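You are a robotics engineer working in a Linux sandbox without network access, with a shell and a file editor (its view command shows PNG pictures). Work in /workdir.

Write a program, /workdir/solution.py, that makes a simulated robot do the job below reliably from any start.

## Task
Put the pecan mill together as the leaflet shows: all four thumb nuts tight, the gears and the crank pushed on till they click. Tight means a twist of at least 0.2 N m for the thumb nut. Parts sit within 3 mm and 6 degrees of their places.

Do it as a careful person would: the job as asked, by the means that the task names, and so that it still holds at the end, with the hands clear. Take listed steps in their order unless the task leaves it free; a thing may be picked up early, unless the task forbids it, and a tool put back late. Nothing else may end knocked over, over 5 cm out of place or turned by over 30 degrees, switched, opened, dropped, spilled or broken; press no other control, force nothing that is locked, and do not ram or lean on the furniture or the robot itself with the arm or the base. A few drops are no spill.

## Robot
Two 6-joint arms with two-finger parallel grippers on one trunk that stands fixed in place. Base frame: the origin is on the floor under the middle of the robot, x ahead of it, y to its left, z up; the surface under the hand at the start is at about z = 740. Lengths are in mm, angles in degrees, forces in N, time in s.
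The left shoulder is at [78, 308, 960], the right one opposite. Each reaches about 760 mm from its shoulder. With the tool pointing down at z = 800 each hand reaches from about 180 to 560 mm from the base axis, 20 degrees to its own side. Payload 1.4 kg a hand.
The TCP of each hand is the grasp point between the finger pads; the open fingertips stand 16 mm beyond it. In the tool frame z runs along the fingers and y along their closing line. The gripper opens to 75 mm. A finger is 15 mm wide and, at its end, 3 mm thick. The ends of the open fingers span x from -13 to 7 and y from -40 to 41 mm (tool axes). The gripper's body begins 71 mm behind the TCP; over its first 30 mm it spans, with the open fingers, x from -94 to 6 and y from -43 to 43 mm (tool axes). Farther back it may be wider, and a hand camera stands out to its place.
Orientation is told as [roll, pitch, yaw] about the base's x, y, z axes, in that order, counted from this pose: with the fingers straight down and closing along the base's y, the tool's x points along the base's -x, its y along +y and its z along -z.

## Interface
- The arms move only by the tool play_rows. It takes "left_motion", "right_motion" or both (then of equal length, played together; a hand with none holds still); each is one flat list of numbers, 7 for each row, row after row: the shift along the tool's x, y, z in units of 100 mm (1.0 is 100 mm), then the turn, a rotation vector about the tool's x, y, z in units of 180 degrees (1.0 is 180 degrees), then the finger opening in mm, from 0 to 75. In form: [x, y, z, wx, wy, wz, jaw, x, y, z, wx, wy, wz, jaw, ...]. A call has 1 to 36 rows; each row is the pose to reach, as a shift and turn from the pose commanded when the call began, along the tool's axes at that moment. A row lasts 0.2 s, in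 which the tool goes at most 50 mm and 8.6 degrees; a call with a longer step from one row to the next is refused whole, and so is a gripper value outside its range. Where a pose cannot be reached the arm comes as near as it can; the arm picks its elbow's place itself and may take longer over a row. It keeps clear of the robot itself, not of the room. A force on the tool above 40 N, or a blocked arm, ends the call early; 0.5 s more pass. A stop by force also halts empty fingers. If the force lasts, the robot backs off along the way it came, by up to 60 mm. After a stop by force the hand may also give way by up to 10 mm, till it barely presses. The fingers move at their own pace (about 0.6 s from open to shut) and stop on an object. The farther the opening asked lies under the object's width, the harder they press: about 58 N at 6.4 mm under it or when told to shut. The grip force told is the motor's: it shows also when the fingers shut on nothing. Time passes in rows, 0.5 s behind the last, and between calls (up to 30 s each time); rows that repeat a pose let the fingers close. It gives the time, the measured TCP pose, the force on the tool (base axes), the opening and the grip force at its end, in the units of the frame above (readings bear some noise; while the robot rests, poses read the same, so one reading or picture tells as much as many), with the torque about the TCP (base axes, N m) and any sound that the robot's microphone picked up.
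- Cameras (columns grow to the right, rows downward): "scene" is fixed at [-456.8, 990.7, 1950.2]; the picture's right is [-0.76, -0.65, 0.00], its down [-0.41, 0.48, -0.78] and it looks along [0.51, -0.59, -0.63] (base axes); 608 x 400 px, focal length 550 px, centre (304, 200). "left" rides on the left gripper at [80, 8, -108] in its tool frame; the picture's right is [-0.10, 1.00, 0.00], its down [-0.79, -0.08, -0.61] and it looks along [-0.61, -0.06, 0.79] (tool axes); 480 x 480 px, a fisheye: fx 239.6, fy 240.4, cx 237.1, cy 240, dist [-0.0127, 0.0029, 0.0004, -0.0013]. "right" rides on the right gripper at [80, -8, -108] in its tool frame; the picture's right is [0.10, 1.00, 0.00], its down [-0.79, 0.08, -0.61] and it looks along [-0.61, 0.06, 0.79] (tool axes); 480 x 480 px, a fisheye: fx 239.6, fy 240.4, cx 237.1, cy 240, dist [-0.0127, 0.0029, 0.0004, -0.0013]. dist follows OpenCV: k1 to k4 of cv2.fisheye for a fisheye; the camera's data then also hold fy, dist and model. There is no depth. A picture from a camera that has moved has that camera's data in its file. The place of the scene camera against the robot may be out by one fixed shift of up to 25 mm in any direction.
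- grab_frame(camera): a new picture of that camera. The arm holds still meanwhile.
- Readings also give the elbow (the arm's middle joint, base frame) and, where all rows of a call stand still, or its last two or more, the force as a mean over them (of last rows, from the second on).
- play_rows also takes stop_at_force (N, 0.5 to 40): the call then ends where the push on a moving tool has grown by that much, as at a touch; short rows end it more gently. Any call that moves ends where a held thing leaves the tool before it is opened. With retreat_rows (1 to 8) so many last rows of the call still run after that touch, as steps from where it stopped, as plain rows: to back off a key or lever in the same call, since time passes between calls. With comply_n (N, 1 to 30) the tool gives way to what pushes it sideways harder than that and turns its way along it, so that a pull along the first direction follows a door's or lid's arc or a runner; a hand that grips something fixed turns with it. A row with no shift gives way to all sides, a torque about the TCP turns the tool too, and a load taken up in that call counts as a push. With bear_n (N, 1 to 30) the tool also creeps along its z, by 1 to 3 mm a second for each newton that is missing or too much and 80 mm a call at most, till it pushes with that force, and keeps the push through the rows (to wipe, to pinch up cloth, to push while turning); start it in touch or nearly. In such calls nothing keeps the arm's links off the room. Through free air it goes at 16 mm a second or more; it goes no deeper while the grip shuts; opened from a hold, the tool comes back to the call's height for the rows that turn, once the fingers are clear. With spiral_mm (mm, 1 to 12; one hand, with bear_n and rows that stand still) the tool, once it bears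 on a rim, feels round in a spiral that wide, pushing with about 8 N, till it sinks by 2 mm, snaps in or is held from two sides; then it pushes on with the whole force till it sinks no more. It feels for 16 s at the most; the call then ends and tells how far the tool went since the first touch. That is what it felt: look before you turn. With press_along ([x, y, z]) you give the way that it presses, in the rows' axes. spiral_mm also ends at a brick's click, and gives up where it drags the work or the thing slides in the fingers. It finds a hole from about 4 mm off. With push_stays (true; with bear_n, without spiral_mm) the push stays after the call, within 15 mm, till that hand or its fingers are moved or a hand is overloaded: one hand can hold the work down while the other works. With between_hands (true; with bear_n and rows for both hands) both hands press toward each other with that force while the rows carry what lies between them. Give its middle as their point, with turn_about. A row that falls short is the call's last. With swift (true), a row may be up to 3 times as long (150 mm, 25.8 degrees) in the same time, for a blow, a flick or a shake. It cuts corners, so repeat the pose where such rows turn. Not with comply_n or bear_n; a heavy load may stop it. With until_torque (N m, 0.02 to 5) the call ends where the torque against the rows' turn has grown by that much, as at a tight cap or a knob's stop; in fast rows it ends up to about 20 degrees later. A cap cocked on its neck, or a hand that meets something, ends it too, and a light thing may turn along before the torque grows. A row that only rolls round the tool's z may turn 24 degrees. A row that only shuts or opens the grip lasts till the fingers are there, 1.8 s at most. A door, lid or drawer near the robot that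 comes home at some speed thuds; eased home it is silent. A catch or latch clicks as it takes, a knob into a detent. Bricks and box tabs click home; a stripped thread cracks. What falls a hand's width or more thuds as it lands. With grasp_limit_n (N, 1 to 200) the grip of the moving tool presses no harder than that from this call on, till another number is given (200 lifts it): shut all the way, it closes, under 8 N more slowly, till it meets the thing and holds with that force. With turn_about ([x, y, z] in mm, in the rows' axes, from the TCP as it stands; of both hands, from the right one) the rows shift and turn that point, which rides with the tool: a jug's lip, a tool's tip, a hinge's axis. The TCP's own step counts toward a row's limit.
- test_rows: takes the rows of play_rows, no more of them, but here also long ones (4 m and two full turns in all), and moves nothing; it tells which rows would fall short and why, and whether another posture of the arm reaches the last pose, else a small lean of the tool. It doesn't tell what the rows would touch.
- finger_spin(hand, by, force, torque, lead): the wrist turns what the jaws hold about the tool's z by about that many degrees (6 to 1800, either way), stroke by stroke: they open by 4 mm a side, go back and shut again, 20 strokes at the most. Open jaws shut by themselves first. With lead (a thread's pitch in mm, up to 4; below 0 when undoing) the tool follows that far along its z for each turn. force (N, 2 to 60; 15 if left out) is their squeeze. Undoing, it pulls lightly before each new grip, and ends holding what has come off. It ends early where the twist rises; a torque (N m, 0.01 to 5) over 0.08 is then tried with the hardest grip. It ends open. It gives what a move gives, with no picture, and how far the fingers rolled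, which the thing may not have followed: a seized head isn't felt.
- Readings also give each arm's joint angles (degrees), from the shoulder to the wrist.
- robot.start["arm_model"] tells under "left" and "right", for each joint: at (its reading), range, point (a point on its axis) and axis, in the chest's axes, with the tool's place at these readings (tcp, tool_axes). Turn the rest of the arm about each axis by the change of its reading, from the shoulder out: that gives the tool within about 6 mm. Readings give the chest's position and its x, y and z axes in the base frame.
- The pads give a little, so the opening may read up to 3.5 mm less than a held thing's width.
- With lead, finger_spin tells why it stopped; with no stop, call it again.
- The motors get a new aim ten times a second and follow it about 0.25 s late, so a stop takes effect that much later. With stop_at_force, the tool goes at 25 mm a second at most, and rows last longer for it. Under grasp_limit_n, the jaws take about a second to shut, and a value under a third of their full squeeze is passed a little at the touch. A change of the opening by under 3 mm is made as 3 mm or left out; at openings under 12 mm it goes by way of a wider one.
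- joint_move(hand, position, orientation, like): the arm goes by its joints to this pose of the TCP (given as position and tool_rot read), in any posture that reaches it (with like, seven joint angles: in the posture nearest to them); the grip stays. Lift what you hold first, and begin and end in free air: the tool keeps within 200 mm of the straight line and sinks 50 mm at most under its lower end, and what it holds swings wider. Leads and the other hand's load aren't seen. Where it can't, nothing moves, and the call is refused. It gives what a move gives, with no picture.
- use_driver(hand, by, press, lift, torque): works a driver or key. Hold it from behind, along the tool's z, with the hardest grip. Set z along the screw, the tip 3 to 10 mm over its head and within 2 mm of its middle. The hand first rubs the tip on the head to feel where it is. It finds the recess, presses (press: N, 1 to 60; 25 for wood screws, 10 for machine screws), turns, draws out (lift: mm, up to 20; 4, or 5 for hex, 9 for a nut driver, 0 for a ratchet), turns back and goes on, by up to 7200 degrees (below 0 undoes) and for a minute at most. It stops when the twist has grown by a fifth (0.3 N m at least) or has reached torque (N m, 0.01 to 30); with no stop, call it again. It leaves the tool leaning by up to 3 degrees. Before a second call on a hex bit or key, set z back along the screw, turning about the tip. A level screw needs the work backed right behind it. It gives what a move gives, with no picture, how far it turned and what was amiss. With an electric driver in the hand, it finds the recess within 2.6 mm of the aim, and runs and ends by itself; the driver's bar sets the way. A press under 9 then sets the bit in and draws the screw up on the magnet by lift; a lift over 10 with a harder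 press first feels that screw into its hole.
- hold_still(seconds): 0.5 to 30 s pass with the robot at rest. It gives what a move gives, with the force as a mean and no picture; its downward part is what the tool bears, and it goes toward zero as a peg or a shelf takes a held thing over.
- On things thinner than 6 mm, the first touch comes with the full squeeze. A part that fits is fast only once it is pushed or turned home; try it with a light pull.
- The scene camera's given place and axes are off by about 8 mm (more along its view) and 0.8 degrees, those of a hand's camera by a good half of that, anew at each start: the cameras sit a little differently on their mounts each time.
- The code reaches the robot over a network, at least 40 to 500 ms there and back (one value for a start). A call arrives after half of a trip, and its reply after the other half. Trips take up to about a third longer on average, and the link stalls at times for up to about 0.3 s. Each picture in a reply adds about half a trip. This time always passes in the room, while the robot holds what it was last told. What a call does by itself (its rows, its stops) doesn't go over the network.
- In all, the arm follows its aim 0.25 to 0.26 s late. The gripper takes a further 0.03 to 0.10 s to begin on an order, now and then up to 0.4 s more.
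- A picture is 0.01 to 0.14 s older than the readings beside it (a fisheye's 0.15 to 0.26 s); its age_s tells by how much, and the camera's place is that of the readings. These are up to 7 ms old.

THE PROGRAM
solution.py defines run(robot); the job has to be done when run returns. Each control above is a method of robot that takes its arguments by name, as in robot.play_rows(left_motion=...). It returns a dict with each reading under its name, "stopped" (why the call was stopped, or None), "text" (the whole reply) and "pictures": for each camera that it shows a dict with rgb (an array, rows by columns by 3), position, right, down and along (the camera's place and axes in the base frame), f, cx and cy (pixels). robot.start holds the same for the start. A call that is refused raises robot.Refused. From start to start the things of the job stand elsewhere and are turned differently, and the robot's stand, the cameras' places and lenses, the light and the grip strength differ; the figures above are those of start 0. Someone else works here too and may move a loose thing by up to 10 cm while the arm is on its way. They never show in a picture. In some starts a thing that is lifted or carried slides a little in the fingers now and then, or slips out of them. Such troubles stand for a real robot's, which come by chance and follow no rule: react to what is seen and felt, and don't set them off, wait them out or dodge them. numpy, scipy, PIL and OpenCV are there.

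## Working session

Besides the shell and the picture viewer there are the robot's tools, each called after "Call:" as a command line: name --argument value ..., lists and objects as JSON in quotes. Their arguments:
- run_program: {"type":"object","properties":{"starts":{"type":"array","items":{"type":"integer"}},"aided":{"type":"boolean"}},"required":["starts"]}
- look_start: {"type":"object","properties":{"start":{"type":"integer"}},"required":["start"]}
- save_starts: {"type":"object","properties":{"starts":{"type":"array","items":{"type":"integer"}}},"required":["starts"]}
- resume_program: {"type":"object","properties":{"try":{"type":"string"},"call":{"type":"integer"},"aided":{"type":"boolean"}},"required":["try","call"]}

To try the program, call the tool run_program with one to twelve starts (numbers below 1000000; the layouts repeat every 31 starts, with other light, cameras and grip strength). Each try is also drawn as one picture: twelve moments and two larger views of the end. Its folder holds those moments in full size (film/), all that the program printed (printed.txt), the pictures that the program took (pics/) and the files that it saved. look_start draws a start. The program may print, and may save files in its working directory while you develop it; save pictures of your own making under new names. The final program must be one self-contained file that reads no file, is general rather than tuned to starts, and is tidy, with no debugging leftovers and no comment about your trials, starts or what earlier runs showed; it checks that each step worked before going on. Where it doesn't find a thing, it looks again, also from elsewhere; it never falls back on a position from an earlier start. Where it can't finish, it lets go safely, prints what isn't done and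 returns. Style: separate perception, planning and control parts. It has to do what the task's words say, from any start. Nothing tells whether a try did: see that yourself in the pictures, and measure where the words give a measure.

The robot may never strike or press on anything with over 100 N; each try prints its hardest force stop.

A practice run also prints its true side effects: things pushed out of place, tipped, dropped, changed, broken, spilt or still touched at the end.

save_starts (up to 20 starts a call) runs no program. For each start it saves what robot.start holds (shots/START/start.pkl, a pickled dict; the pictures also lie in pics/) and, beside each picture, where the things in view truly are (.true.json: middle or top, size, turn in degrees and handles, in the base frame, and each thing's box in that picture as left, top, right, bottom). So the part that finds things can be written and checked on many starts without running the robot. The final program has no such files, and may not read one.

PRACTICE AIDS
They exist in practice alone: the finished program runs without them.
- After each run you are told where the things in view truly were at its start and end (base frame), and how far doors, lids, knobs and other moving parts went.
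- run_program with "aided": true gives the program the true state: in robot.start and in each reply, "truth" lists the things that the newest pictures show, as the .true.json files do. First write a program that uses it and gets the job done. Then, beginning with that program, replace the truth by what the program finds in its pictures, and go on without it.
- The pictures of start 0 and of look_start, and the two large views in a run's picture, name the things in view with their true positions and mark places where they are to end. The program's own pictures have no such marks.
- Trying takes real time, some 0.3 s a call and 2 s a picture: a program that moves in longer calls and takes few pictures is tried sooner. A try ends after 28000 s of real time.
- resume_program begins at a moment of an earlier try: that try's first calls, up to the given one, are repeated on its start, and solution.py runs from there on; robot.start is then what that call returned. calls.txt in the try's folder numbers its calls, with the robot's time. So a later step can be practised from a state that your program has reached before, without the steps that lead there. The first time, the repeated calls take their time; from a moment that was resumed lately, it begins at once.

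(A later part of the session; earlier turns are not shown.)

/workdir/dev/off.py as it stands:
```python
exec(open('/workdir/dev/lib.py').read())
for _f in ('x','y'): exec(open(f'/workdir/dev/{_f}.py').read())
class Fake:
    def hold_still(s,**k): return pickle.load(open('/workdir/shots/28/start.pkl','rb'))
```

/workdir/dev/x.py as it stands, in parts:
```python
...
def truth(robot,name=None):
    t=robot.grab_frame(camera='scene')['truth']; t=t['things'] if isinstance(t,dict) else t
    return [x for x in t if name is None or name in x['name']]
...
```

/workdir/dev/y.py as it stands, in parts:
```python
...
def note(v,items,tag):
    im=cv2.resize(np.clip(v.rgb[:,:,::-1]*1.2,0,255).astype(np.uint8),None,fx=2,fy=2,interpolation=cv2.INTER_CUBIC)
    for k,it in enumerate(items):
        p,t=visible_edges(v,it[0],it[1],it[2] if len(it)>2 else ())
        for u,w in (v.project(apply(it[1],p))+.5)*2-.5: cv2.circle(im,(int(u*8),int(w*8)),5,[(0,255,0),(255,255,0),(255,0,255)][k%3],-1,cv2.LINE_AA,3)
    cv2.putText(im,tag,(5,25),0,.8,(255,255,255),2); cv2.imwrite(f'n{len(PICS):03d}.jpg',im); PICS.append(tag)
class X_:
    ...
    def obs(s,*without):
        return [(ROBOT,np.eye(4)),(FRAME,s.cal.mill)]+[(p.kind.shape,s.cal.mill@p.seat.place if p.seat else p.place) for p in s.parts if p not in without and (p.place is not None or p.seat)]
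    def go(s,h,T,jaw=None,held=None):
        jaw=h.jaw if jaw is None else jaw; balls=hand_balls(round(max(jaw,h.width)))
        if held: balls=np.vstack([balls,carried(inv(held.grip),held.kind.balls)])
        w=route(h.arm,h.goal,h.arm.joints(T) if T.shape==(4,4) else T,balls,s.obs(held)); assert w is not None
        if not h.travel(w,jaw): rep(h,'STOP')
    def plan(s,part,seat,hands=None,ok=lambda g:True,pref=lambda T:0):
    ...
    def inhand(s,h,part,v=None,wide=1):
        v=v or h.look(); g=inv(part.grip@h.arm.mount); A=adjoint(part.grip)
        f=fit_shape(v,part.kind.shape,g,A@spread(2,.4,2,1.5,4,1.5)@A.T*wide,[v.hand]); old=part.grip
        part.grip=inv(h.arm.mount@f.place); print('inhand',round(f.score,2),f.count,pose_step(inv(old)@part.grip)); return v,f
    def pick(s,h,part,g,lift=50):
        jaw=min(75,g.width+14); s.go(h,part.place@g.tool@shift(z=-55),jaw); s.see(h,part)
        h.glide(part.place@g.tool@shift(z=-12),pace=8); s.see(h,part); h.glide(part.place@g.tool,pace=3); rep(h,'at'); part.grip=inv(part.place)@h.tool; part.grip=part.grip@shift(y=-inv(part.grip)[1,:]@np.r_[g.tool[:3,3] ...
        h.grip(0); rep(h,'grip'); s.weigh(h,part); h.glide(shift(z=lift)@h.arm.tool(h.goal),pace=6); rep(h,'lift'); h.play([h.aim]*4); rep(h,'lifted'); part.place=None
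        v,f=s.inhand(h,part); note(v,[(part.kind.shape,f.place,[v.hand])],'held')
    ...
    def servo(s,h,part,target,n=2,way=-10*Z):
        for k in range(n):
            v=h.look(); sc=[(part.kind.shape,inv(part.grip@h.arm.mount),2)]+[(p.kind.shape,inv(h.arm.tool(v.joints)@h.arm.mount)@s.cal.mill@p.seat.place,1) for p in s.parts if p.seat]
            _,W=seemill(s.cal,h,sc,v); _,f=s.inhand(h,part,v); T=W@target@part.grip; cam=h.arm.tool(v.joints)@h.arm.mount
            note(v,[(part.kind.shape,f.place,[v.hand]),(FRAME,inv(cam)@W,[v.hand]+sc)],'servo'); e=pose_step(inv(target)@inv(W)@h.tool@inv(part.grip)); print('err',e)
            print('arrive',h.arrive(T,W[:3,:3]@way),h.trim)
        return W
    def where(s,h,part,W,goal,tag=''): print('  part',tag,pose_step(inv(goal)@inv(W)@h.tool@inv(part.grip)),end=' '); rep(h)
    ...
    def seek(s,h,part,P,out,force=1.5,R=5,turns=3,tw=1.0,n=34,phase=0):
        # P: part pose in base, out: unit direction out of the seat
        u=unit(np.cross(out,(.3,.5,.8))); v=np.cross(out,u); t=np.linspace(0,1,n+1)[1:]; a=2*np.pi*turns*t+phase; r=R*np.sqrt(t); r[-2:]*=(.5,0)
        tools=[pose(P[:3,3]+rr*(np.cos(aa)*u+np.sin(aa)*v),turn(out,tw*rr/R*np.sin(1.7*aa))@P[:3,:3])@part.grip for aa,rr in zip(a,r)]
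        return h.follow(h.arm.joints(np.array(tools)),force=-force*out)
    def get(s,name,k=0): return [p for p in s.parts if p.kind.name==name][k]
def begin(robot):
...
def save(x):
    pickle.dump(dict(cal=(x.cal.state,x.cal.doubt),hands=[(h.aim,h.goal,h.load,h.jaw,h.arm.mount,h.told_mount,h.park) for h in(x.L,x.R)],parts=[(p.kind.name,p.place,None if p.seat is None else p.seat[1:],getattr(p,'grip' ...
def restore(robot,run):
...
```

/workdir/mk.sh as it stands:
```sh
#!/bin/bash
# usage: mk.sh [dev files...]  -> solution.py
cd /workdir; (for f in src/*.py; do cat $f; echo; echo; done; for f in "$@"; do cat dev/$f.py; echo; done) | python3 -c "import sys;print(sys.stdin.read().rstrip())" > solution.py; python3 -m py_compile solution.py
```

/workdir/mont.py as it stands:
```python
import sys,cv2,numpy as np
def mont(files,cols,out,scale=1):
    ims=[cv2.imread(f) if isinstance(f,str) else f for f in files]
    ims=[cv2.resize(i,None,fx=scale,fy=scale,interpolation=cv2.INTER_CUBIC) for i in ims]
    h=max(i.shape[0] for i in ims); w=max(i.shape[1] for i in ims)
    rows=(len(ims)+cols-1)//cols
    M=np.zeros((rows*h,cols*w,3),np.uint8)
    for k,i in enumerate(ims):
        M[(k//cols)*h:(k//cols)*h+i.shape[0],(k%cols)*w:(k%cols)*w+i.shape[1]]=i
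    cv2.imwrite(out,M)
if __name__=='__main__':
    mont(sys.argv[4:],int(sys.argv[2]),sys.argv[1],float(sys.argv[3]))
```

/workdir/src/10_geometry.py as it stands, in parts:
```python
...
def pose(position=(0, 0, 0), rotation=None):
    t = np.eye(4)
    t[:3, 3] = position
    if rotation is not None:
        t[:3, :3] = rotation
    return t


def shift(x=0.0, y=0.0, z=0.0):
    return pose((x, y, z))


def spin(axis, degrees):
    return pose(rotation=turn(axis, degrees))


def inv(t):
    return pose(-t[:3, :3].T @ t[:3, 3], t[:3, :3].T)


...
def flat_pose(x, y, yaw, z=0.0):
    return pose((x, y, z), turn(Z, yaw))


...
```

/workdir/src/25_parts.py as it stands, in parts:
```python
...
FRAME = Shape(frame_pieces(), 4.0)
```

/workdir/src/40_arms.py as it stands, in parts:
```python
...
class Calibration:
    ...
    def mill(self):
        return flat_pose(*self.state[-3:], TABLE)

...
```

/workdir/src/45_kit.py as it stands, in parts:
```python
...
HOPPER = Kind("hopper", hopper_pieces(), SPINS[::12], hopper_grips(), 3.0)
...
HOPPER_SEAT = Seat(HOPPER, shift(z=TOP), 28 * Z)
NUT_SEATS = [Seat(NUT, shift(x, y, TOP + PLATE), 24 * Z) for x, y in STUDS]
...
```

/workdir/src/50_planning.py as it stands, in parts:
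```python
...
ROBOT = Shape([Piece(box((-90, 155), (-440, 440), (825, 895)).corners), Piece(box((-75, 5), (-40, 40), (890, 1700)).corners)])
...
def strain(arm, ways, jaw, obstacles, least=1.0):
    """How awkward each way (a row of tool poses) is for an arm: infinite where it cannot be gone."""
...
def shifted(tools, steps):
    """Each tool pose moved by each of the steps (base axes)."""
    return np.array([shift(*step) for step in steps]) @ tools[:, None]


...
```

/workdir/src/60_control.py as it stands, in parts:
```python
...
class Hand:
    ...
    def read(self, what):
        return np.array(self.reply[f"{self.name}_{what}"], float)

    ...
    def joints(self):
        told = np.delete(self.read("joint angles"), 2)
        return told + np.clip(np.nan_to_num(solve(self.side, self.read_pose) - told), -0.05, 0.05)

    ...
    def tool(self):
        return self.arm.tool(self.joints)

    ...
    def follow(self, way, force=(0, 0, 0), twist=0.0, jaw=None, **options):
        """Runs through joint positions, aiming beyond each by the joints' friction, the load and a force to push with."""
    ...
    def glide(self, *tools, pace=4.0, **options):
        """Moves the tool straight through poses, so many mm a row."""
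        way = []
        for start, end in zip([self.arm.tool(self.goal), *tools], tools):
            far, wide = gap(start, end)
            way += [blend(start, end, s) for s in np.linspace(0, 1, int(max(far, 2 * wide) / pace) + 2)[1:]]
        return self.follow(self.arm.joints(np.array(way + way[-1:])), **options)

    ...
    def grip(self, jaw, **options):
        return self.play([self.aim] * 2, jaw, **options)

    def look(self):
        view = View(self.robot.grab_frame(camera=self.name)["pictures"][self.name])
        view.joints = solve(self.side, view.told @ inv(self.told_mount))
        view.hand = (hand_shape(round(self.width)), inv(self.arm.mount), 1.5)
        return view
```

Call:
resume_program --try "019_start28" --call 251 --aided true

```text
start 28: the program ran to its end; ended at 869 s after 39 calls; force stops 0; side effects: none; picture: runs/020_start28/film.png
truly, at the start (base frame, mm): mill frame middle [454.0, 3.0, 824.0], turned -91.0 degrees; catch box middle [273.0, 127.0, 762.0], turned 6.0 degrees; white bearing middle [465.0, 313.0, 752.0], turned -129.0 degrees; blue bearing middle [269.0, 410.0, 757.0], turned 76.0 degrees; white bearing middle [280.0, 265.0, 758.0], turned -90.0 degrees; blue bearing middle [607.0, -29.0, 757.0], turned 135.0 degrees; black roller middle [471.0, 215.0, 769.0], turned -90.0 degrees; silver roller middle [463.0, 147.0, 769.0], turned -90.0 degrees; hopper middle [455.0, -232.0, 770.0], turned -91.0 degrees; finger guard middle [237.0, -489.0, 762.0], turned 124.0 degrees; hopper lid middle [390.0, -427.0, 758.0], turned 43.0 degrees; black gear middle [254.0, -117.0, 750.0], turned 52.0 degrees; brass gear middle [236.0, -236.0, 750.0], turned 139.0 degrees; crank middle [263.0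, -364.0, 751.0], turned 158.0 degrees; thumb nut middle [352.0, 1.0, 748.0], turned 179.0 degrees; thumb nut middle [271.0, -6.0, 748.0], turned -37.0 degrees
truly, at the end (base frame, mm): mill frame middle [454.0, 3.0, 824.0], turned -91.0 degrees; catch box middle [273.0, 127.0, 762.0], turned 6.0 degrees; white bearing middle [414.0, 4.0, 842.0], turned -91.0 degrees; blue bearing middle [607.0, -29.0, 757.0], turned 135.0 degrees; hopper middle [460.0, 2.0, 920.0], turned -91.0 degrees; finger guard middle [237.0, -489.0, 762.0], turned 124.0 degrees; hopper lid middle [390.0, -427.0, 758.0], turned 43.0 degrees; black gear middle [254.0, -117.0, 750.0], turned 52.0 degrees; brass gear middle [236.0, -236.0, 750.0], turned 139.0 degrees; crank middle [263.0, -364.0, 751.0], turned 158.0 degrees; thumb nut middle [352.0, 1.0, 748.0], turned 179.0 degrees; thumb nut middle [416.0, 78.0, 909.0], turned 38.0 degrees; thumb nut middle [351.0, -171.0, 748.0], turned -65.0 degrees; thumb nut middle [482.0, -409.0, 748.0], turned 78.0 degrees; roller rest middle [478.0, 179.0, 756.0], turned -91.0 degrees; bearing rack middle [304.0, 265.0, 747.0], turned -90.0 degrees
 1.45 18.14  0.49  0.19  0.1 ]  left 594.1 off [ 0.58 -1.51  3.11] dq [ 0.2   0.96  0.31 -0.36  0.74  0.28] F [0.5 1.4 2.9] [-0.01  0.03 -0.04] w 25.6 58.0
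  part 12 [-1.36  1.   17.94  0.53  0.37 -0.03]  left 595.4 off [ 0.94 -1.11  5.91] dq [ 0.06  1.11  0.72 -0.85  0.77 -0.38] F [-0.9  1.3  3.6] [ 0.04  0.01 -0.02] w 25.6 58.1
  part 9 [-1.43  1.4  17.81  0.69  0.27  0.14]  left 596.6 off [ 0.88 -1.44  8.76] dq [ 0.06  1.29  1.02 -1.35  0.94  0.33] F [0.3 1.  5.5] [ 0.06  0.02 -0.05] w 25.6 58.0
  part 6 [-1.14  1.27 17.78  1.14  0.5  -0.11]  left 597.9 off [ 0.61 -1.1  11.68] dq [ 0.23  1.48  1.21 -1.74  1.39 -0.06] F [-0.2  1.5  6.3] [0.04 0.   0.  ] w 25.6 57.6
[{'name': 'thumb nut', 'centre': [352.0, 1.0, 748.0], 'size': [27.0, 27.0, 17.0], 'yaw': 179.0, 'tilt': 0, 'foot_top_z': [740.0, 757.0]}, {'name': 'thumb nut', 'centre': [417.0, 81.0, 912.0], 'size': [27.0, 27.0, 17.0], 'yaw': 164.0, 'tilt': 31, 'foot_top_z': [898.0, 926.0]}, {'name': 'thumb nut', 'centre': [351.0, -171.0, 748.0], 'size': [27.0, 27.0, 17.0], 'yaw': -65.0, 'tilt': 0, 'foot_top_z': [740.0, 757.0]}, {'name': 'thumb nut', 'centre': [482.0, -409.0, 748.0], 'size': [27.0, 27.0, 17.0], 'yaw': 78.0, 'tilt': 0, 'foot_top_z': [740.0, 757.0]}]
  part seek [-1.23  1.23 18.01  0.22  0.4  -0.06]  left 605.9 off [ 0.79 -1.43  0.2 ] dq [ 0.14  1.27 -0.66  0.26  1.5   0.37] F [-2.2  0.8  2.7] [ 0.    0.   -0.01] w 25.6 57.7
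  part spin [ -2.56   2.17  13.63  -4.08 -76.31 141.97]  left 670.2 off [ 2.49 -1.61 -4.84] dq [-11.53   6.34   0.8   -0.08   0.06 185.73] F [1.09, -0.52, 0.02] [0.   0.04 0.  ] w 75.0 0.1 fingers rolled: 230.0 strokes: 4
[([352.0, 1.0, 748.0], 179.0, 0), ([417.0, 80.0, 912.0], -58.0, 25), ([351.0, -171.0, 748.0], -65.0, 0), ([482.0, -409.0, 748.0], 78.0, 0)]
  part spin [ -5.58   1.01  17.39  -3.03 -72.34 133.94]  left 777.2 off [ 5.65 -1.19 -1.08] dq [-10.98   7.91  -1.06   0.66   0.38 194.97] F [-0.62, 0.43, 0.07] [-0.01  0.02  0.03] w 74.9 0.0 fingers rolled: 74.0 strokes: 4
[([352.0, 1.0, 748.0], 179.0, 0), ([416.0, 78.0, 909.0], -153.0, 0), ([351.0, -171.0, 748.0], -65.0, 0), ([482.0, -409.0, 748.0], 78.0, 0)]
  part spin [ -1.81   1.94  22.06  -4.25 -78.34 144.54]  left 868.4 off [ 1.75 -1.    3.52] dq [-11.36   6.13   3.06  -2.29   0.47 182.72] F [-0.13, 0.32, -0.05] [-0.03 -0.01  0.01] w 75.0 0.0 fingers rolled: 161.0 strokes: 4
[([352.0, 1.0, 748.0], 179.0, 0), ([416.0, 78.0, 909.0], 38.0, 0), ([351.0, -171.0, 748.0], -65.0, 0), ([482.0, -409.0, 748.0], 78.0, 0)]
```

```bash
cd /workdir; cut -c1-400 runs/020_start28/printed.txt | head -32
```

```text
plan thumb nut 3.07 left 26 z [-0. -0. -1.] -> [ 0.  0. -1.]
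see thumb nut 0.82 77 [ 3.35 -2.76  4.06 -0.22 -0.06  0.  ]
see thumb nut 0.71 77 [ 0.27 -0.45 -0.37  0.09 -0.19  0.08]
at left 562.1 off [-0.63 -0.36  0.72] dq [ 0.13  0.63  0.74 -0.91  0.48  0.27] F [0.2 0.  0.2] [-0.03  0.02 -0.04] w 40.1 0.2
grip left 563.4 off [-1.13 -0.17 -0.52] dq [ 0.08  0.7   0.27 -0.31  0.5   0.33] F [-0.07, -0.92, 2.57] [0.   0.03 0.  ] w 25.6 58.0
lift left 566.0 off [ 0.8   1.16 -2.25] dq [-0.05 -1.2  -0.31  0.33  0.05 -0.07] F [0.2 0.6 0. ] [-0.01  0.01  0.01] w 25.6 57.8
lifted left 567.5 off [ 0.84  1.17 -2.32] dq [-0.04 -1.22 -0.31  0.33  0.05 -0.06] F [-0.11, -0.04, -0.76] [-0.02 -0.03  0.01] w 25.6 58.0
inhand 0.7 56 [-5.66 -0.43  7.33 -1.27 27.91 -0.1 ]
mill left 0.72 126 [-2.38  0.96 -0.38  0.97 -0.04 -0.06]
inhand 0.7 56 [-0.26  0.01  0.4  -0.49  0.68 -0.25]
err [-2.58  2.08 11.28 -0.74 -0.51  0.27]
arrive 0.22774401958914778 [0. 0. 0. 0. 0. 0.]
mill left 0.75 97 [-2.9   2.94 -0.77  0.73 -0.76 -0.19]
inhand 0.71 56 [-0.22  0.02  0.37 -0.09  0.08 -0.02]
err [ 0.11  4.53  2.19 -0.73 -0.36 -0.11]
arrive 0.9696199028989939 [ 0.02  0.2  -0.39  0.27 -0.07 -0.03]
  part hover [ 0.58  0.74 24.52  0.01  0.17 -0.  ]  left 591.3 off [-0.8  -0.54  0.52] dq [ 0.22  0.91 -0.08 -0.12 -0.21 -0.06] F [-0.2 -0.4  1.1] [ 0.04 -0.02  0.01] w 25.6 57.9
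  part 18 [-1.44 -1.35 20.05  0.13  0.35 -0.1 ]  left 592.8 off [1.66 0.99 2.05] dq [ 0.03  0.81  0.48 -0.46 -0.08 -0.1 ] F [ 0.  -0.4  1.1] [ 0.03  0.02 -0.02] w 25.6 57.8
  part 15 [-1.05  1.45 18.14  0.49  0.19  0.1 ]  left 594.1 off [ 0.58 -1.51  3.11] dq [ 0.2   0.96  0.31 -0.36  0.74  0.28] F [0.5 1.4 2.9] [-0.01  0.03 -0.04] w 25.6 58.0
  part 12 [-1.36  1.   17.94  0.53  0.37 -0.03]  left 595.4 off [ 0.94 -1.11  5.91] dq [ 0.06  1.11  0.72 -0.85  0.77 -0.38] F [-0.9  1.3  3.6] [ 0.04  0.01 -0.02] w 25.6 58.1
  part 9 [-1.43  1.4  17.81  0.69  0.27  0.14]  left 596.6 off [ 0.88 -1.44  8.76] dq [ 0.06  1.29  1.02 -1.35  0.94  0.33] F [0.3 1.  5.5] [ 0.06  0.02 -0.05] w 25.6 58.0
  part 6 [-1.14  1.27 17.78  1.14  0.5  -0.11]  left 597.9 off [ 0.61 -1.1  11.68] dq [ 0.23  1.48  1.21 -1.74  1.39 -0.06] F [-0.2  1.5  6.3] [0.04 0.   0.  ] w 25.6 57.6
[{'name': 'thumb nut', 'centre': [352.0, 1.0, 748.0], 'size': [27.0, 27.0, 17.0], 'yaw': 179.0, 'tilt': 0, 'foot_top_z': [740.0, 757.0]}, {'name': 'thumb nut', 'centre': [417.0, 81.0, 912.0], 'size': [27.0, 27.0, 17.0], 'yaw': 164.0, 'tilt': 31, 'foot_top_z': [898.0, 926.0]}, {'name': 'thumb nut', 'centre': [351.0, -171.0, 748.0], 'size': [27.0, 27.0, 17.0], 'yaw': -65.0, 'tilt': 0, 'foot_top_z': 
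  part seek [-1.23  1.23 18.01  0.22  0.4  -0.06]  left 605.9 off [ 0.79 -1.43  0.2 ] dq [ 0.14  1.27 -0.66  0.26  1.5   0.37] F [-2.2  0.8  2.7] [ 0.    0.   -0.01] w 25.6 57.7
  part spin [ -2.56   2.17  13.63  -4.08 -76.31 141.97]  left 670.2 off [ 2.49 -1.61 -4.84] dq [-11.53   6.34   0.8   -0.08   0.06 185.73] F [1.09, -0.52, 0.02] [0.   0.04 0.  ] w 75.0 0.1 fingers rolled: 230.0 strokes: 4
[([352.0, 1.0, 748.0], 179.0, 0), ([417.0, 80.0, 912.0], -58.0, 25), ([351.0, -171.0, 748.0], -65.0, 0), ([482.0, -409.0, 748.0], 78.0, 0)]
  part spin [ -5.58   1.01  17.39  -3.03 -72.34 133.94]  left 777.2 off [ 5.65 -1.19 -1.08] dq [-10.98   7.91  -1.06   0.66   0.38 194.97] F [-0.62, 0.43, 0.07] [-0.01  0.02  0.03] w 74.9 0.0 fingers rolled: 74.0 strokes: 4
[([352.0, 1.0, 748.0], 179.0, 0), ([416.0, 78.0, 909.0], -153.0, 0), ([351.0, -171.0, 748.0], -65.0, 0), ([482.0, -409.0, 748.0], 78.0, 0)]
  part spin [ -1.81   1.94  22.06  -4.25 -78.34 144.54]  left 868.4 off [ 1.75 -1.    3.52] dq [-11.36   6.13   3.06  -2.29   0.47 182.72] F [-0.13, 0.32, -0.05] [-0.03 -0.01  0.01] w 75.0 0.0 fingers rolled: 161.0 strokes: 4
[([352.0, 1.0, 748.0], 179.0, 0), ([416.0, 78.0, 909.0], 38.0, 0), ([351.0, -171.0, 748.0], -65.0, 0), ([482.0, -409.0, 748.0], 78.0, 0)]
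```

```bash
cd /workdir; python3 - <<'E'
import cv2,glob
from mont import mont
fs=sorted(glob.glob('runs/020_start28/n*.jpg'))
mont([cv2.imread(f)[280:640,300:660] for f in fs],5,'v/a.jpg',1.05)
E
```

```text
(no output)
```

View /workdir/v/a.jpg

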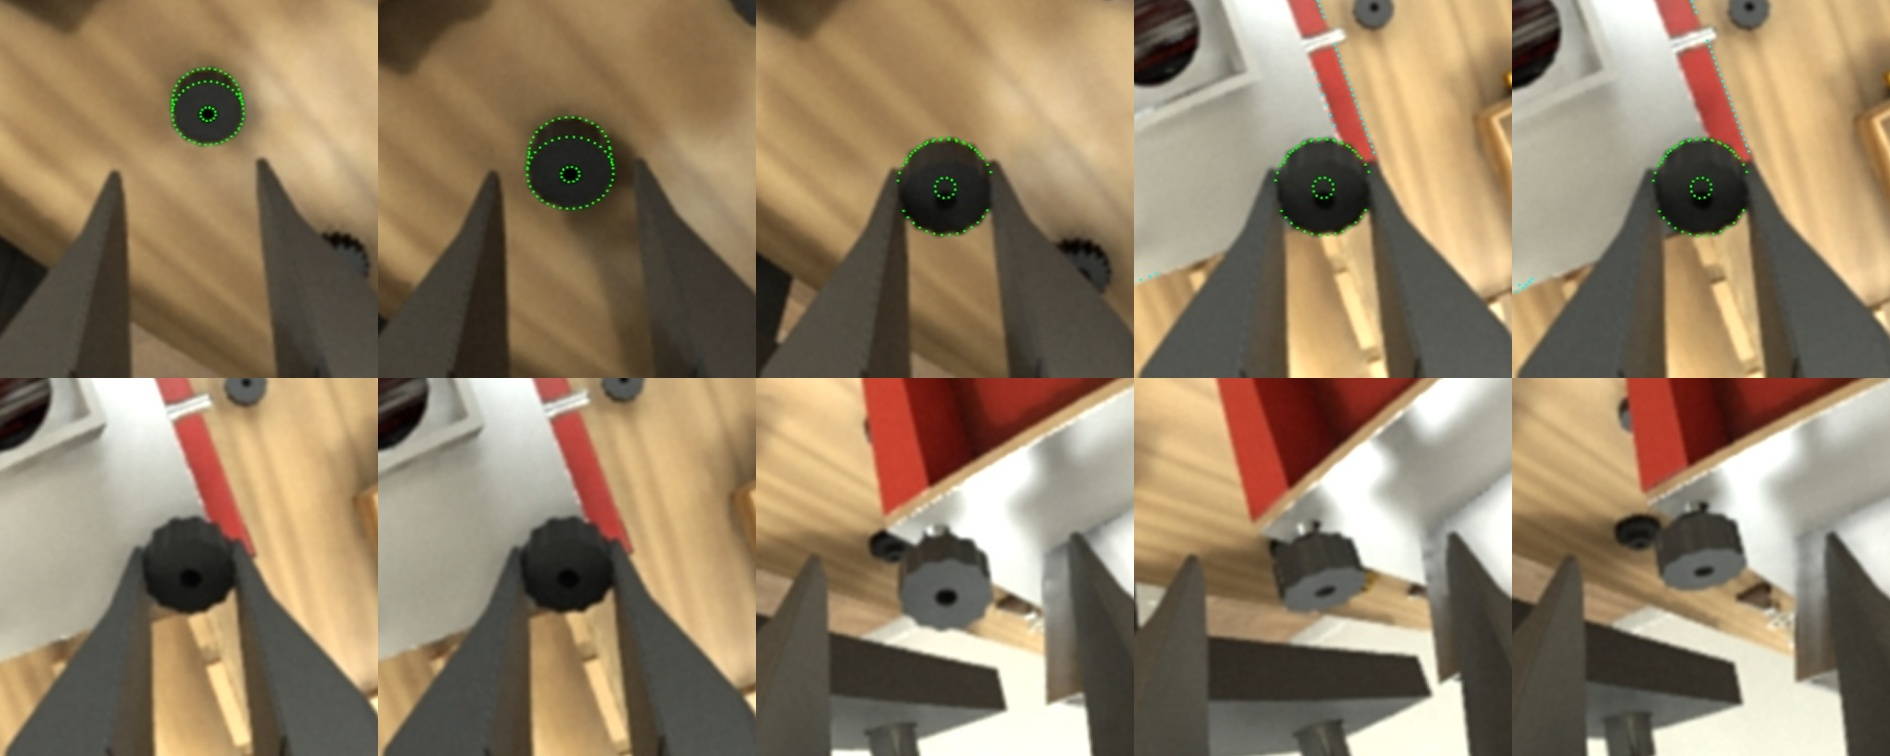

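```bash
cd /workdir; python3 - <<'E'
s=open('dev/y.py').read()
s=s.replace("A.T*wide,[v.hand]); old","A.T*wide,[v.hand],(4,3,2) if part.kind.shape.radius<30 else (10,6,3,2)); old")
s=s.replace("    def get(","""    def stroke(s,h,part,P,a0,a1,w,press=1,last=False):
        # P: nut pose in base; turns from a0 down to a1 (clockwise from above)
        n=int(abs(a1-a0)/7)+1; T=lambda a:P@spin(Z,a)@part.grip
        h.follow(h.arm.joints(np.array([T(a) for a in np.linspace(a0,a1,n+1)[1:]]+[T(a1)])),force=-press*Z)
    def get(""")
open('dev/y.py','w').write(s)
E
cat > dev/e9.py <<'E'
def run(robot):
    x=restore(robot,'019')
    p=x.get('thumb nut',1); seat=NUT_SEATS[2]
    h,g,goal=x.plan(p,seat,ok=lambda g:g.tool[2,2]<-.999); x.go(x.R,x.R.park); x.pick(h,p,g)
    W=x.cal.mill; A=np.arange(-180,180,5.); ok=np.isfinite(strain(h.arm,np.array([W@goal@spin(Z,a)@p.grip for a in A])[:,None],34,x.obs(p))); print(A[ok])
    a0=A[ok].max()-10; a1=max(A[ok].min()+10,a0-120); goal=goal@spin(Z,a0); a1-=a0; a0=0; hover=shift(*seat.lead)@goal
    x.go(h,x.cal.mill@shift(z=10)@hover@p.grip,held=p); W=x.servo(h,p,hover); x.where(h,p,W,goal,'hover')
    def nut(): 
        t=[t for t in truth(robot,'nut') if t['centre'][2]>800]; print('     nut',[(t['centre'],t['yaw'],t['tilt'],t['foot_top_z']) for t in t])
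    for z in (18,15,12,9,6):
        h.glide(W@shift(z=z)@goal@p.grip,pace=2); x.where(h,p,W,goal,z)
    nut(); dz=lambda:(h.tool@inv(p.grip))[2,3]-(W@goal)[2,3]
    x.seek(h,p,W@shift(z=dz())@goal,Z,1.5,4,tw=0); x.where(h,p,W,goal,'seek'); note(h.look(),[],'on'); nut(); z=dz(); pickle.dump((W,goal,z,a1),open('nut.pkl','wb')); save(x)
    for k in range(8):
        P=W@shift(z=z)@goal
        x.stroke(h,p,P,a0,a1,26); x.where(h,p,W,goal,'turned'); nut(); z=dz()
        h.grip(35); P=W@shift(z=z)@goal; x.stroke(h,p,P,a1,a0,35,0); x.where(h,p,W,goal,'back'); h.grip(0); x.where(h,p,W,goal,'shut')
E
./mk.sh x y e9
```

```text
(no output)
```

Call:
resume_program --try "019_start28" --call 251 --aided true

```text
start 28: the program ran to its end; ended at 702 s after 70 calls; force stops 0; side effects: none; picture: runs/021_start28/film.png
truly, at the start (base frame, mm): mill frame middle [454.0, 3.0, 824.0], turned -91.0 degrees; catch box middle [273.0, 127.0, 762.0], turned 6.0 degrees; white bearing middle [465.0, 313.0, 752.0], turned -129.0 degrees; blue bearing middle [269.0, 410.0, 757.0], turned 76.0 degrees; white bearing middle [280.0, 265.0, 758.0], turned -90.0 degrees; blue bearing middle [607.0, -29.0, 757.0], turned 135.0 degrees; black roller middle [471.0, 215.0, 769.0], turned -90.0 degrees; silver roller middle [463.0, 147.0, 769.0], turned -90.0 degrees; hopper middle [455.0, -232.0, 770.0], turned -91.0 degrees; finger guard middle [237.0, -489.0, 762.0], turned 124.0 degrees; hopper lid middle [390.0, -427.0, 758.0], turned 43.0 degrees; black gear middle [254.0, -117.0, 750.0], turned 52.0 degrees; brass gear middle [236.0, -236.0, 750.0], turned 139.0 degrees; crank middle [263.0, -364.0, 751.0], turned 158.0 degrees; thumb nut middle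 [352.0, 1.0, 748.0], turned 179.0 degrees; thumb nut middle [271.0, -6.0, 748.0], turned -37.0 degrees
truly, at the end (base frame, mm): mill frame middle [463.0, -3.0, 824.0], turned -98.0 degrees; catch box middle [273.0, 127.0, 762.0], turned 6.0 degrees; white bearing middle [511.0, -10.0, 842.0], turned 82.0 degrees; white bearing middle [424.0, 4.0, 842.0], turned -98.0 degrees; blue bearing middle [607.0, -29.0, 757.0], turned 135.0 degrees; black roller middle [461.0, 18.0, 854.0], turned -99.0 degrees; silver roller middle [447.0, -21.0, 854.0], turned -99.0 degrees; hopper middle [469.0, -4.0, 920.0], turned -98.0 degrees; finger guard middle [237.0, -489.0, 762.0], turned 124.0 degrees; hopper lid middle [390.0, -427.0, 758.0], turned 43.0 degrees; black gear middle [254.0, -117.0, 750.0], turned 52.0 degrees; brass gear middle [236.0, -236.0, 750.0], turned 139.0 degrees; crank middle [263.0, -364.0, 751.0], turned 158.0 degrees; thumb nut middle [352.0, 1.0, 748.0], turned 179.0 degrees; thumb nut middle [435.0, 76.0, 908.0], turned 175.0 degrees; thumb nut middle [351.0, -171.0, 748.0], turned -65.0 degrees
.0, -3.36, 1.76] [-0.09 -0.01 -0.04] w 0.0 43.6
  part turned [   6.85   -4.32   10.89    0.99   -1.35 -119.78]  left 657.8 off [-5.55  5.15  3.01] dq [ 0.37  1.61  0.14 -1.29  0.21 -0.4 ] F [-1.5  0.8  3.5] [-0.05 -0.04  0.05] w 0.0 42.8
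     nut [([435.0, 76.0, 909.0], -39.0, 0, [900.0, 917.0])]
  part back [-5.56 17.04 14.62  3.28  1.72 -1.04]  left 663.8 off [  2.06 -16.36   3.73] dq [-0.64 -0.48  0.48  1.84  2.92  0.64] F [-0.8 -2.9  0.2] [-0.04 -0.03 -0.07] w 35.0 0.0
  part shut [-3.15  5.6  12.6   0.72  1.07 -0.38]  left 665.2 off [ 1.76 -5.71  1.77] dq [-0.25 -0.44  0.55  0.4   0.62  0.47] F [0.35, -1.39, 0.25] [-0.04  0.02 -0.07] w 0.0 43.7
  part turned [   4.88  -18.23    9.13   -0.35   -4.42 -119.35]  left 669.7 off [-1.22 17.42 -1.85] dq [ 1.13  0.87 -0.05 -1.69 -2.25 -0.14] F [0.6 2.9 3.7] [-0.04 -0.04  0.04] w 0.0 43.9
     nut [([435.0, 76.0, 909.0], -92.0, 0, [900.0, 917.0])]
  part back [-4.6  19.46 13.83  3.66  1.38 -1.48]  left 676.1 off [  0.86 -18.46   4.69] dq [-0.79 -0.74  1.01  1.34  3.38  0.92] F [ 1.  -4.4  2. ] [-0.04 -0.04 -0.07] w 35.0 0.1
  part shut [-9.27 17.16 14.49  3.07  2.54 -0.8 ]  left 677.4 off [  5.35 -17.15   5.38] dq [-0.72 -0.44  0.81  2.24  2.48  0.32] F [1.44, -3.48, 1.75] [ 0.    0.   -0.03] w 0.0 44.7
  part turned [   4.42  -21.03    7.79   -0.61   -4.73 -119.26]  left 681.9 off [-0.31 19.98 -1.43] dq [ 1.36  0.95 -0.13 -1.76 -2.59 -0.02] F [0.2 3.5 2. ] [-0.03 -0.06  0.07] w 0.0 44.2
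     nut [([435.0, 76.0, 909.0], -103.0, 0, [900.0, 917.0])]
  part back [-9.18 16.43 13.63  3.23  2.31 -1.1 ]  left 688.1 off [  5.5  -16.37   5.85] dq [-0.51 -0.63  1.18  1.84  2.72  0.82] F [ 2.1 -3.3  1.6] [-0.01  0.02 -0.04] w 35.1 0.7
  part shut [-16.28  19.09  15.71   4.02   3.96  -0.57]  left 689.8 off [ 11.42 -19.81   7.91] dq [-0.48 -0.36  0.96  3.65  3.02  0.27] F [2.46, -3.94, 1.86] [-0.06  0.   -0.02] w 0.0 43.8
  part turned [   7.22   -5.52   11.05    0.98   -1.86 -119.59]  left 694.2 off [-5.65  6.25  3.23] dq [ 0.41  1.35  0.56 -1.79 -0.05 -0.56] F [-1.1  0.8  4.9] [ 0.   -0.04  0.04] w 0.0 44.0
     nut [([435.0, 76.0, 909.0], -139.0, 0, [900.0, 917.0])]
  part back [-4.34 17.59 15.22  3.58  1.32 -1.07]  left 700.2 off [  0.94 -16.6    4.16] dq [-0.59 -0.57  0.65  1.45  3.32  0.72] F [ 0.7 -3.4  2.5] [-0.04  0.   -0.08] w 35.0 0.1
  part shut [-2.57  4.64 11.77  0.63  0.86 -0.39]  left 701.5 off [ 1.43 -4.71  0.78] dq [-0.16 -0.51  0.45  0.35  0.6   0.58] F [1.02, -1.68, 0.15] [-0.02 -0.01  0.04] w 0.0 44.8
```

```bash
cd /workdir; cut -c1-220 runs/021_start28/printed.txt | head -44
```

```text
plan thumb nut 3.07 left 26 z [-0. -0. -1.] -> [ 0.  0. -1.]
see thumb nut 0.84 77 [ 3.37 -3.17  3.73 -0.04 -0.06  0.  ]
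see thumb nut 0.75 77 [-0.05 -1.23 -0.07 -0.08 -0.19  0.  ]
at left 562.1 off [-0.43 -1.03  0.54] dq [ 0.12  0.68  0.63 -0.6   0.06  0.28] F [-0.9 -0.2  0.8] [ 0.03  0.   -0.03] w 40.1 0.2
grip left 563.4 off [-0.88 -0.63  0.06] dq [ 0.09  0.69  0.47 -0.48  0.06  0.25] F [0.23, -0.1, 1.93] [-0.01  0.05 -0.02] w 25.6 58.0
lift left 566.1 off [ 0.76  1.22 -2.07] dq [-0.06 -1.1  -0.44  0.46  0.01 -0.16] F [-0.2  0.5 -0.2] [ 0.    0.05 -0.01] w 25.6 58.3
lifted left 567.5 off [ 0.79  1.08 -1.97] dq [-0.07 -1.11 -0.4   0.44  0.01 -0.17] F [-0.11, 0.25, -1.02] [ 0.02  0.   -0.01] w 25.6 58.3
inhand 0.81 52 [ 0.48 -0.05 -1.03  0.17  0.3  -0.01]
[-140.  -60.  -55.  -50.  -45.  -40.  -35.  -30.  -25.  -20.  -15.  -10.   -5.    0.    5.   10.   15.]
mill left 0.69 265 [-2.29  0.52 -0.11  0.57 -0.13 -0.16]
inhand 0.74 52 [ 0.19 -0.05 -0.4  -0.34  0.47 -0.01]
err [-0.84  1.6   9.57 -0.82 -0.38  0.38]
arrive 0.3627139796876736 [0. 0. 0. 0. 0. 0.]
mill left 0.74 226 [-1.77  2.64 -0.51  0.55 -0.14  0.08]
inhand 0.72 52 [-0.39  0.05  0.54  0.75  0.53  0.02]
err [ 0.92  1.44  0.03 -0.36 -1.15 -0.47]
arrive 1.1000828939759115 [-0.03  0.13  0.21 -0.21 -0.18  0.09]
  part hover [ 1.05  0.13 25.27 -0.33 -0.05 -0.75]  left 591.6 off [-1.06 -0.08  1.27] dq [ 0.16 -0.63  0.67 -0.78  0.16 -0.24] F [ 1.1 -0.1 -0.1] [-0.01  0.07 -0.02] w 25.6 57.9
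  part 18 [ 0.47 -0.03 17.12  0.26 -0.17  0.47]  left 593.0 off [-0.38  0.2  -0.88] dq [-0.14  0.15  0.22 -0.49 -0.39  0.18] F [ 0.4 -0.9  0.2] [ 0.03  0.01 -0.03] w 25.6 58.1
  part 15 [ 0.02  0.96 13.03  0.07  0.18 -0.12]  left 594.3 off [-0.23 -0.9  -1.97] dq [ 0.08  0.84  0.01  0.01  0.24 -0.35] F [-0.2  0.3 -0.1] [0.   0.02 0.01] w 25.6 58.6
  part 12 [-1.07  0.03 12.11  0.2   0.18  0.07]  left 595.6 off [ 0.99 -0.13  0.11] dq [-0.15  0.78  0.56 -0.44 -0.09  0.12] F [0.1 0.  0.8] [ 0.    0.   -0.03] w 25.6 57.9
  part 9 [-0.32  2.33  8.36  0.26  0.13  0.17]  left 596.9 off [-0.12 -2.25 -0.64] dq [-0.02  0.77  0.39 -0.28  0.42 -0.3 ] F [1.6 0.6 3.2] [ 0.11  0.22 -0.03] w 25.8 58.6
  part 6 [-1.15  0.38  8.34  0.28  0.15  0.39]  left 598.1 off [ 1.01 -0.46  2.34] dq [-0.16  0.86  0.94 -0.89  0.44 -0.67] F [ 1.  -0.7  5.8] [ 0.21  0.52 -0.03] w 25.8 57.8
     nut [([416.0, 78.0, 909.0], 171.0, 0, [901.0, 918.0])]
  part seek [ 0.4   1.8   7.83  0.45 -0.22  0.17]  left 605.9 off [-0.59 -1.55 -0.53] dq [ 0.15  1.09 -0.    0.46  1.11  0.31] F [-2.6  1.4  1.1] [-0.13 -0.19  0.  ] w 25.8 57.9
     nut [([416.0, 78.0, 909.0], 171.0, 0, [901.0, 918.0])]
  part turned [ -13.02   -0.46    7.02   -0.01    3.61 -106.56]  left 610.9 off [12.47 -0.59 -0.73] dq [  2.91   1.06   1.04   2.53   2.2  -11.06] F [2.  3.3 1.2] [-1.37  0.14  2.02] w 25.8 57.4
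     nut [([432.0, 77.0, 909.0], 64.0, 0, [901.0, 918.0])]
  part back [-9.3  18.3  12.72  3.66  2.7  -1.14]  left 616.7 off [  5.17 -18.04   5.56] dq [-0.62 -0.29  0.48  2.71  3.02  0.73] F [ 0.9 -2.7  0.2] [-0.08 -0.04 -0.07] w 35.0 0.4
  part shut [-15.43  20.71  14.3    4.24   3.95  -0.56]  left 618.0 off [ 10.32 -21.17   7.13] dq [-0.64 -0.24  0.55  4.01  3.21  0.09] F [1.33, -3.66, 1.85] [-0.03 -0.04 -0.01] w 0.0 44.5
  part turned [   7.24   -4.15   10.87    1.     -1.4  -119.59]  left 622.5 off [-5.96  5.04  3.7 ] dq [ 0.35  1.63  0.25 -1.46  0.2  -0.61] F [ 1.1 -0.3  4.3] [-0.04 -0.02  0.03] w 0.0 44.3
     nut [([435.0, 76.0, 909.0], 24.0, 0, [901.0, 918.0])]
  part back [-3.03 18.06 15.61  3.66  1.09 -1.41]  left 628.5 off [ -0.34 -16.82   4.72] dq [-0.63 -0.58  0.78  1.11  3.46  1.02] F [ 0.5 -3.3  1.5] [-0.01 -0.04 -0.07] w 35.0 0.1
  part shut [-2.84  4.73 12.89  0.92  1.25 -0.27]  left 629.7 off [ 1.55 -4.72  2.07] dq [-0.08 -0.05 -0.02  0.81  0.77  0.52] F [1.22, -1.57, 0.79] [ 0.01 -0.01 -0.05] w 0.0 44.1
  part turned [   4.25  -19.29    9.38   -0.9    -4.4  -119.36]  left 634.2 off [-0.58 18.3  -1.56] dq [ 1.14  1.27 -0.65 -1.2  -2.59 -0.13] F [-1.   3.5  1.4] [-0.05  0.    0.05] w 0.0 44.3
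     nut [([435.0, 76.0, 909.0], -8.0, 0, [900.0, 917.0])]
  part back [-3.2  19.52 14.3   3.94  1.1  -1.53]  left 640.2 off [ -0.41 -18.19   4.88] dq [-0.69 -0.65  0.86  1.19  3.73  1.07] F [ 0.9 -3.5  2.1] [-0.04 -0.04 -0.1 ] w 35.0 0.0
  part shut [-2.66  5.88  9.82  0.7   0.98 -0.08]  left 641.5 off [ 1.27 -5.92  0.49] dq [-0.32 -0.42  0.23  0.62  0.62  0.1 ] F [1.29, -1.53, 0.76] [-0.02 -0.04 -0.05] w 0.0 44.5
  part turned [   3.18  -22.01    7.85   -0.95   -5.06 -119.27]  left 646.0 off [ 1.01 20.59 -1.63] dq [ 1.37  0.61  0.4  -1.98 -2.98 -0.01] F [2.5 2.8 3. ] [-0.05 -0.05  0.03] w 0.0 44.6
     nut [([435.0, 76.0, 909.0], -13.0, 0, [900.0, 917.0])]
  part back [-11.58  15.28  12.8    3.2    2.94  -0.68]  left 652.0 off [  7.81 -15.63   4.96] dq [-0.37 -0.39  0.59  2.82  2.52  0.55] F [ 2.2 -3.   1.4] [-0.07 -0.03 -0.03] w 35.1 0.2
  part shut [-16.17  19.22  15.19   4.15   3.95  -0.57]  left 653.3 off [ 11.3  -19.87   7.31] dq [-0.45 -0.33  0.75  3.86  3.14  0.29] F [2.0, -3.36, 1.76] [-0.09 -0.01 -0.04] w 0.0 43.6
  part turned [   6.85   -4.32   10.89    0.99   -1.35 -119.78]  left 657.8 off [-5.55  5.15  3.01] dq [ 0.37  1.61  0.14 -1.29  0.21 -0.4 ] F [-1.5  0.8  3.5] [-0.05 -0.04  0.05] w 0.0 42.8
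     nut [([435.0, 76.0, 909.0], -39.0, 0, [900.0, 917.0])]
```

```bash
cd /workdir; cat > dev/t5.py <<'E'
exec(open('/workdir/dev/off.py').read())
x=restore(Fake(),'019'); 
def sweeps(h,W,seat,obs):
    A=np.arange(0,360,5.); out=[]
    for tilt in range(-40,51,10):
        G=pose((0,0,11),np.diag([-1,1,-1.]))@spin(Y,tilt)@shift(0,0,-8)
        T=np.array([W@seat.place@spin(Z,a)@G for a in A]); ok=np.isfinite(strain(h.arm,shifted(T,[0*Z,8*Z]),36,obs,3))
        q=h.arm.joints(T); ok&=np.nan_to_num(abs(q-np.roll(q,1,0)).max(1),nan=99)<25
        s=''.join('01'[int(o)] for o in ok)*2; out.append(min(360,5*(max(map(len,s.split('0')))-1)))
    return out
for m in [(458,3,-91),(400,0,-90),(420,0,-90),(400,100,-90),(400,0,0),(480,0,-90)]:
    W=flat_pose(*m,740); obs=[(ROBOT,np.eye(4)),(FRAME,W),(HOPPER.shape,W@HOPPER_SEAT.place)]; print(m)
    for seat in NUT_SEATS: print('  ',(W@seat.place)[:2,3].round(),sweeps(x.L,W,seat,obs),sweeps(x.R,W,seat,obs))
E
python3 dev/t5.py
```

```text
(458, 3, -91)
   [503.  76.] [-5, -5, -5, -5, 5, -5, -5, -5, -5, -5] [-5, -5, -5, -5, -5, -5, -5, -5, -5, -5]
   [501. -72.] [-5, -5, -5, -5, -5, -5, -5, -5, -5, -5] [-5, -5, -5, -5, 0, -5, -5, -5, -5, -5]
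   [415.  78.] [-5, -5, -5, 25, 50, -5, -5, -5, -5, -5] [-5, -5, -5, -5, -5, -5, -5, -5, -5, -5]
   [413. -70.] [-5, -5, -5, -5, -5, -5, -5, -5, -5, -5] [-5, -5, -5, 20, 45, -5, -5, -5, -5, -5]
(400, 0, -90)
   [444.  74.] [-5, -5, -5, 25, 50, -5, -5, -5, -5, -5] [-5, -5, -5, -5, -5, -5, -5, -5, -5, -5]
   [444. -74.] [-5, -5, -5, -5, -5, -5, -5, -5, -5, -5] [-5, -5, -5, 25, 45, -5, -5, -5, -5, -5]
   [356.  74.] [-5, -5, -5, 20, 45, -5, -5, -5, -5, -5] [-5, -5, -5, 60, -5, 5, -5, -5, -5, -5]
   [356. -74.] [-5, -5, -5, 60, 5, 5, -5, -5, -5, -5] [-5, -5, -5, 15, 40, -5, -5, -5, -5, -5]
(420, 0, -90)
   [464.  74.] [-5, -5, -5, 25, 50, -5, -5, -5, -5, -5] [-5, -5, -5, -5, -5, -5, -5, -5, -5, -5]
   [464. -74.] [-5, -5, -5, -5, -5, -5, -5, -5, -5, -5] [-5, -5, -5, 20, 40, -5, -5, -5, -5, -5]
   [376.  74.] [-5, -5, -5, 20, 45, -5, -5, -5, -5, -5] [-5, -5, -5, 20, -5, 0, -5, -5, -5, -5]
   [376. -74.] [-5, -5, -5, 50, -5, 5, -5, -5, -5, -5] [-5, -5, -5, 20, 45, -5, -5, -5, -5, -5]
(400, 100, -90)
   [444. 174.] [-5, -5, -5, 40, 65, 5, -5, -5, -5, -5] [-5, -5, -5, -5, -5, -5, -5, -5, -5, -5]
   [444.  26.] [-5, -5, -5, 60, 25, -5, -5, -5, -5, -5] [-5, -5, -5, -5, -5, -5, -5, -5, -5, -5]
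   [356. 174.] [-5, -5, -5, 35, 60, -5, -5, -5, -5, -5] [-5, -5, -5, -5, -5, -5, -5, -5, -5, -5]
   [356.  26.] [-5, -5, -5, 60, 100, 5, -5, -5, -5, -5] [-5, -5, -5, 5, 30, -5, -5, -5, -5, -5]
(400, 0, 0)
   [326.  44.] [-5, -5, -5, 5, 30, -5, -5, -5, -5, -5] [-5, -5, -5, 20, 40, 0, -5, -5, -5, -5]
   [474.  44.] [-5, -5, -5, 60, -5, -5, -5, -5, -5, -5] [-5, -5, -5, -5, -5, -5, -5, -5, -5, -5]
   [326. -44.] [-5, -5, -5, 15, 40, 5, -5, -5, -5, -5] [-5, -5, -5, 10, 35, -5, -5, -5, -5, -5]
   [474. -44.] [-5, -5, -5, -5, -5, -5, -5, -5, -5, -5] [-5, -5, -5, 50, -5, -5, -5, -5, -5, -5]
(480, 0, -90)
   [524.  74.] [-5, -5, -5, -5, -5, -5, -5, -5, -5, -5] [-5, -5, -5, -5, -5, -5, -5, -5, -5, -5]
   [524. -74.] [-5, -5, -5, -5, -5, -5, -5, -5, -5, -5] [-5, -5, -5, -5, -5, -5, -5, -5, -5, -5]
   [436.  74.] [-5, -5, -5, 25, 50, -5, -5, -5, -5, -5] [-5, -5, -5, -5, -5, -5, -5, -5, -5, -5]
   [436. -74.] [-5, -5, -5, -5, -5, -5, -5, -5, -5, -5] [-5, -5, -5, 25, 45, -5, -5, -5, -5, -5]
```

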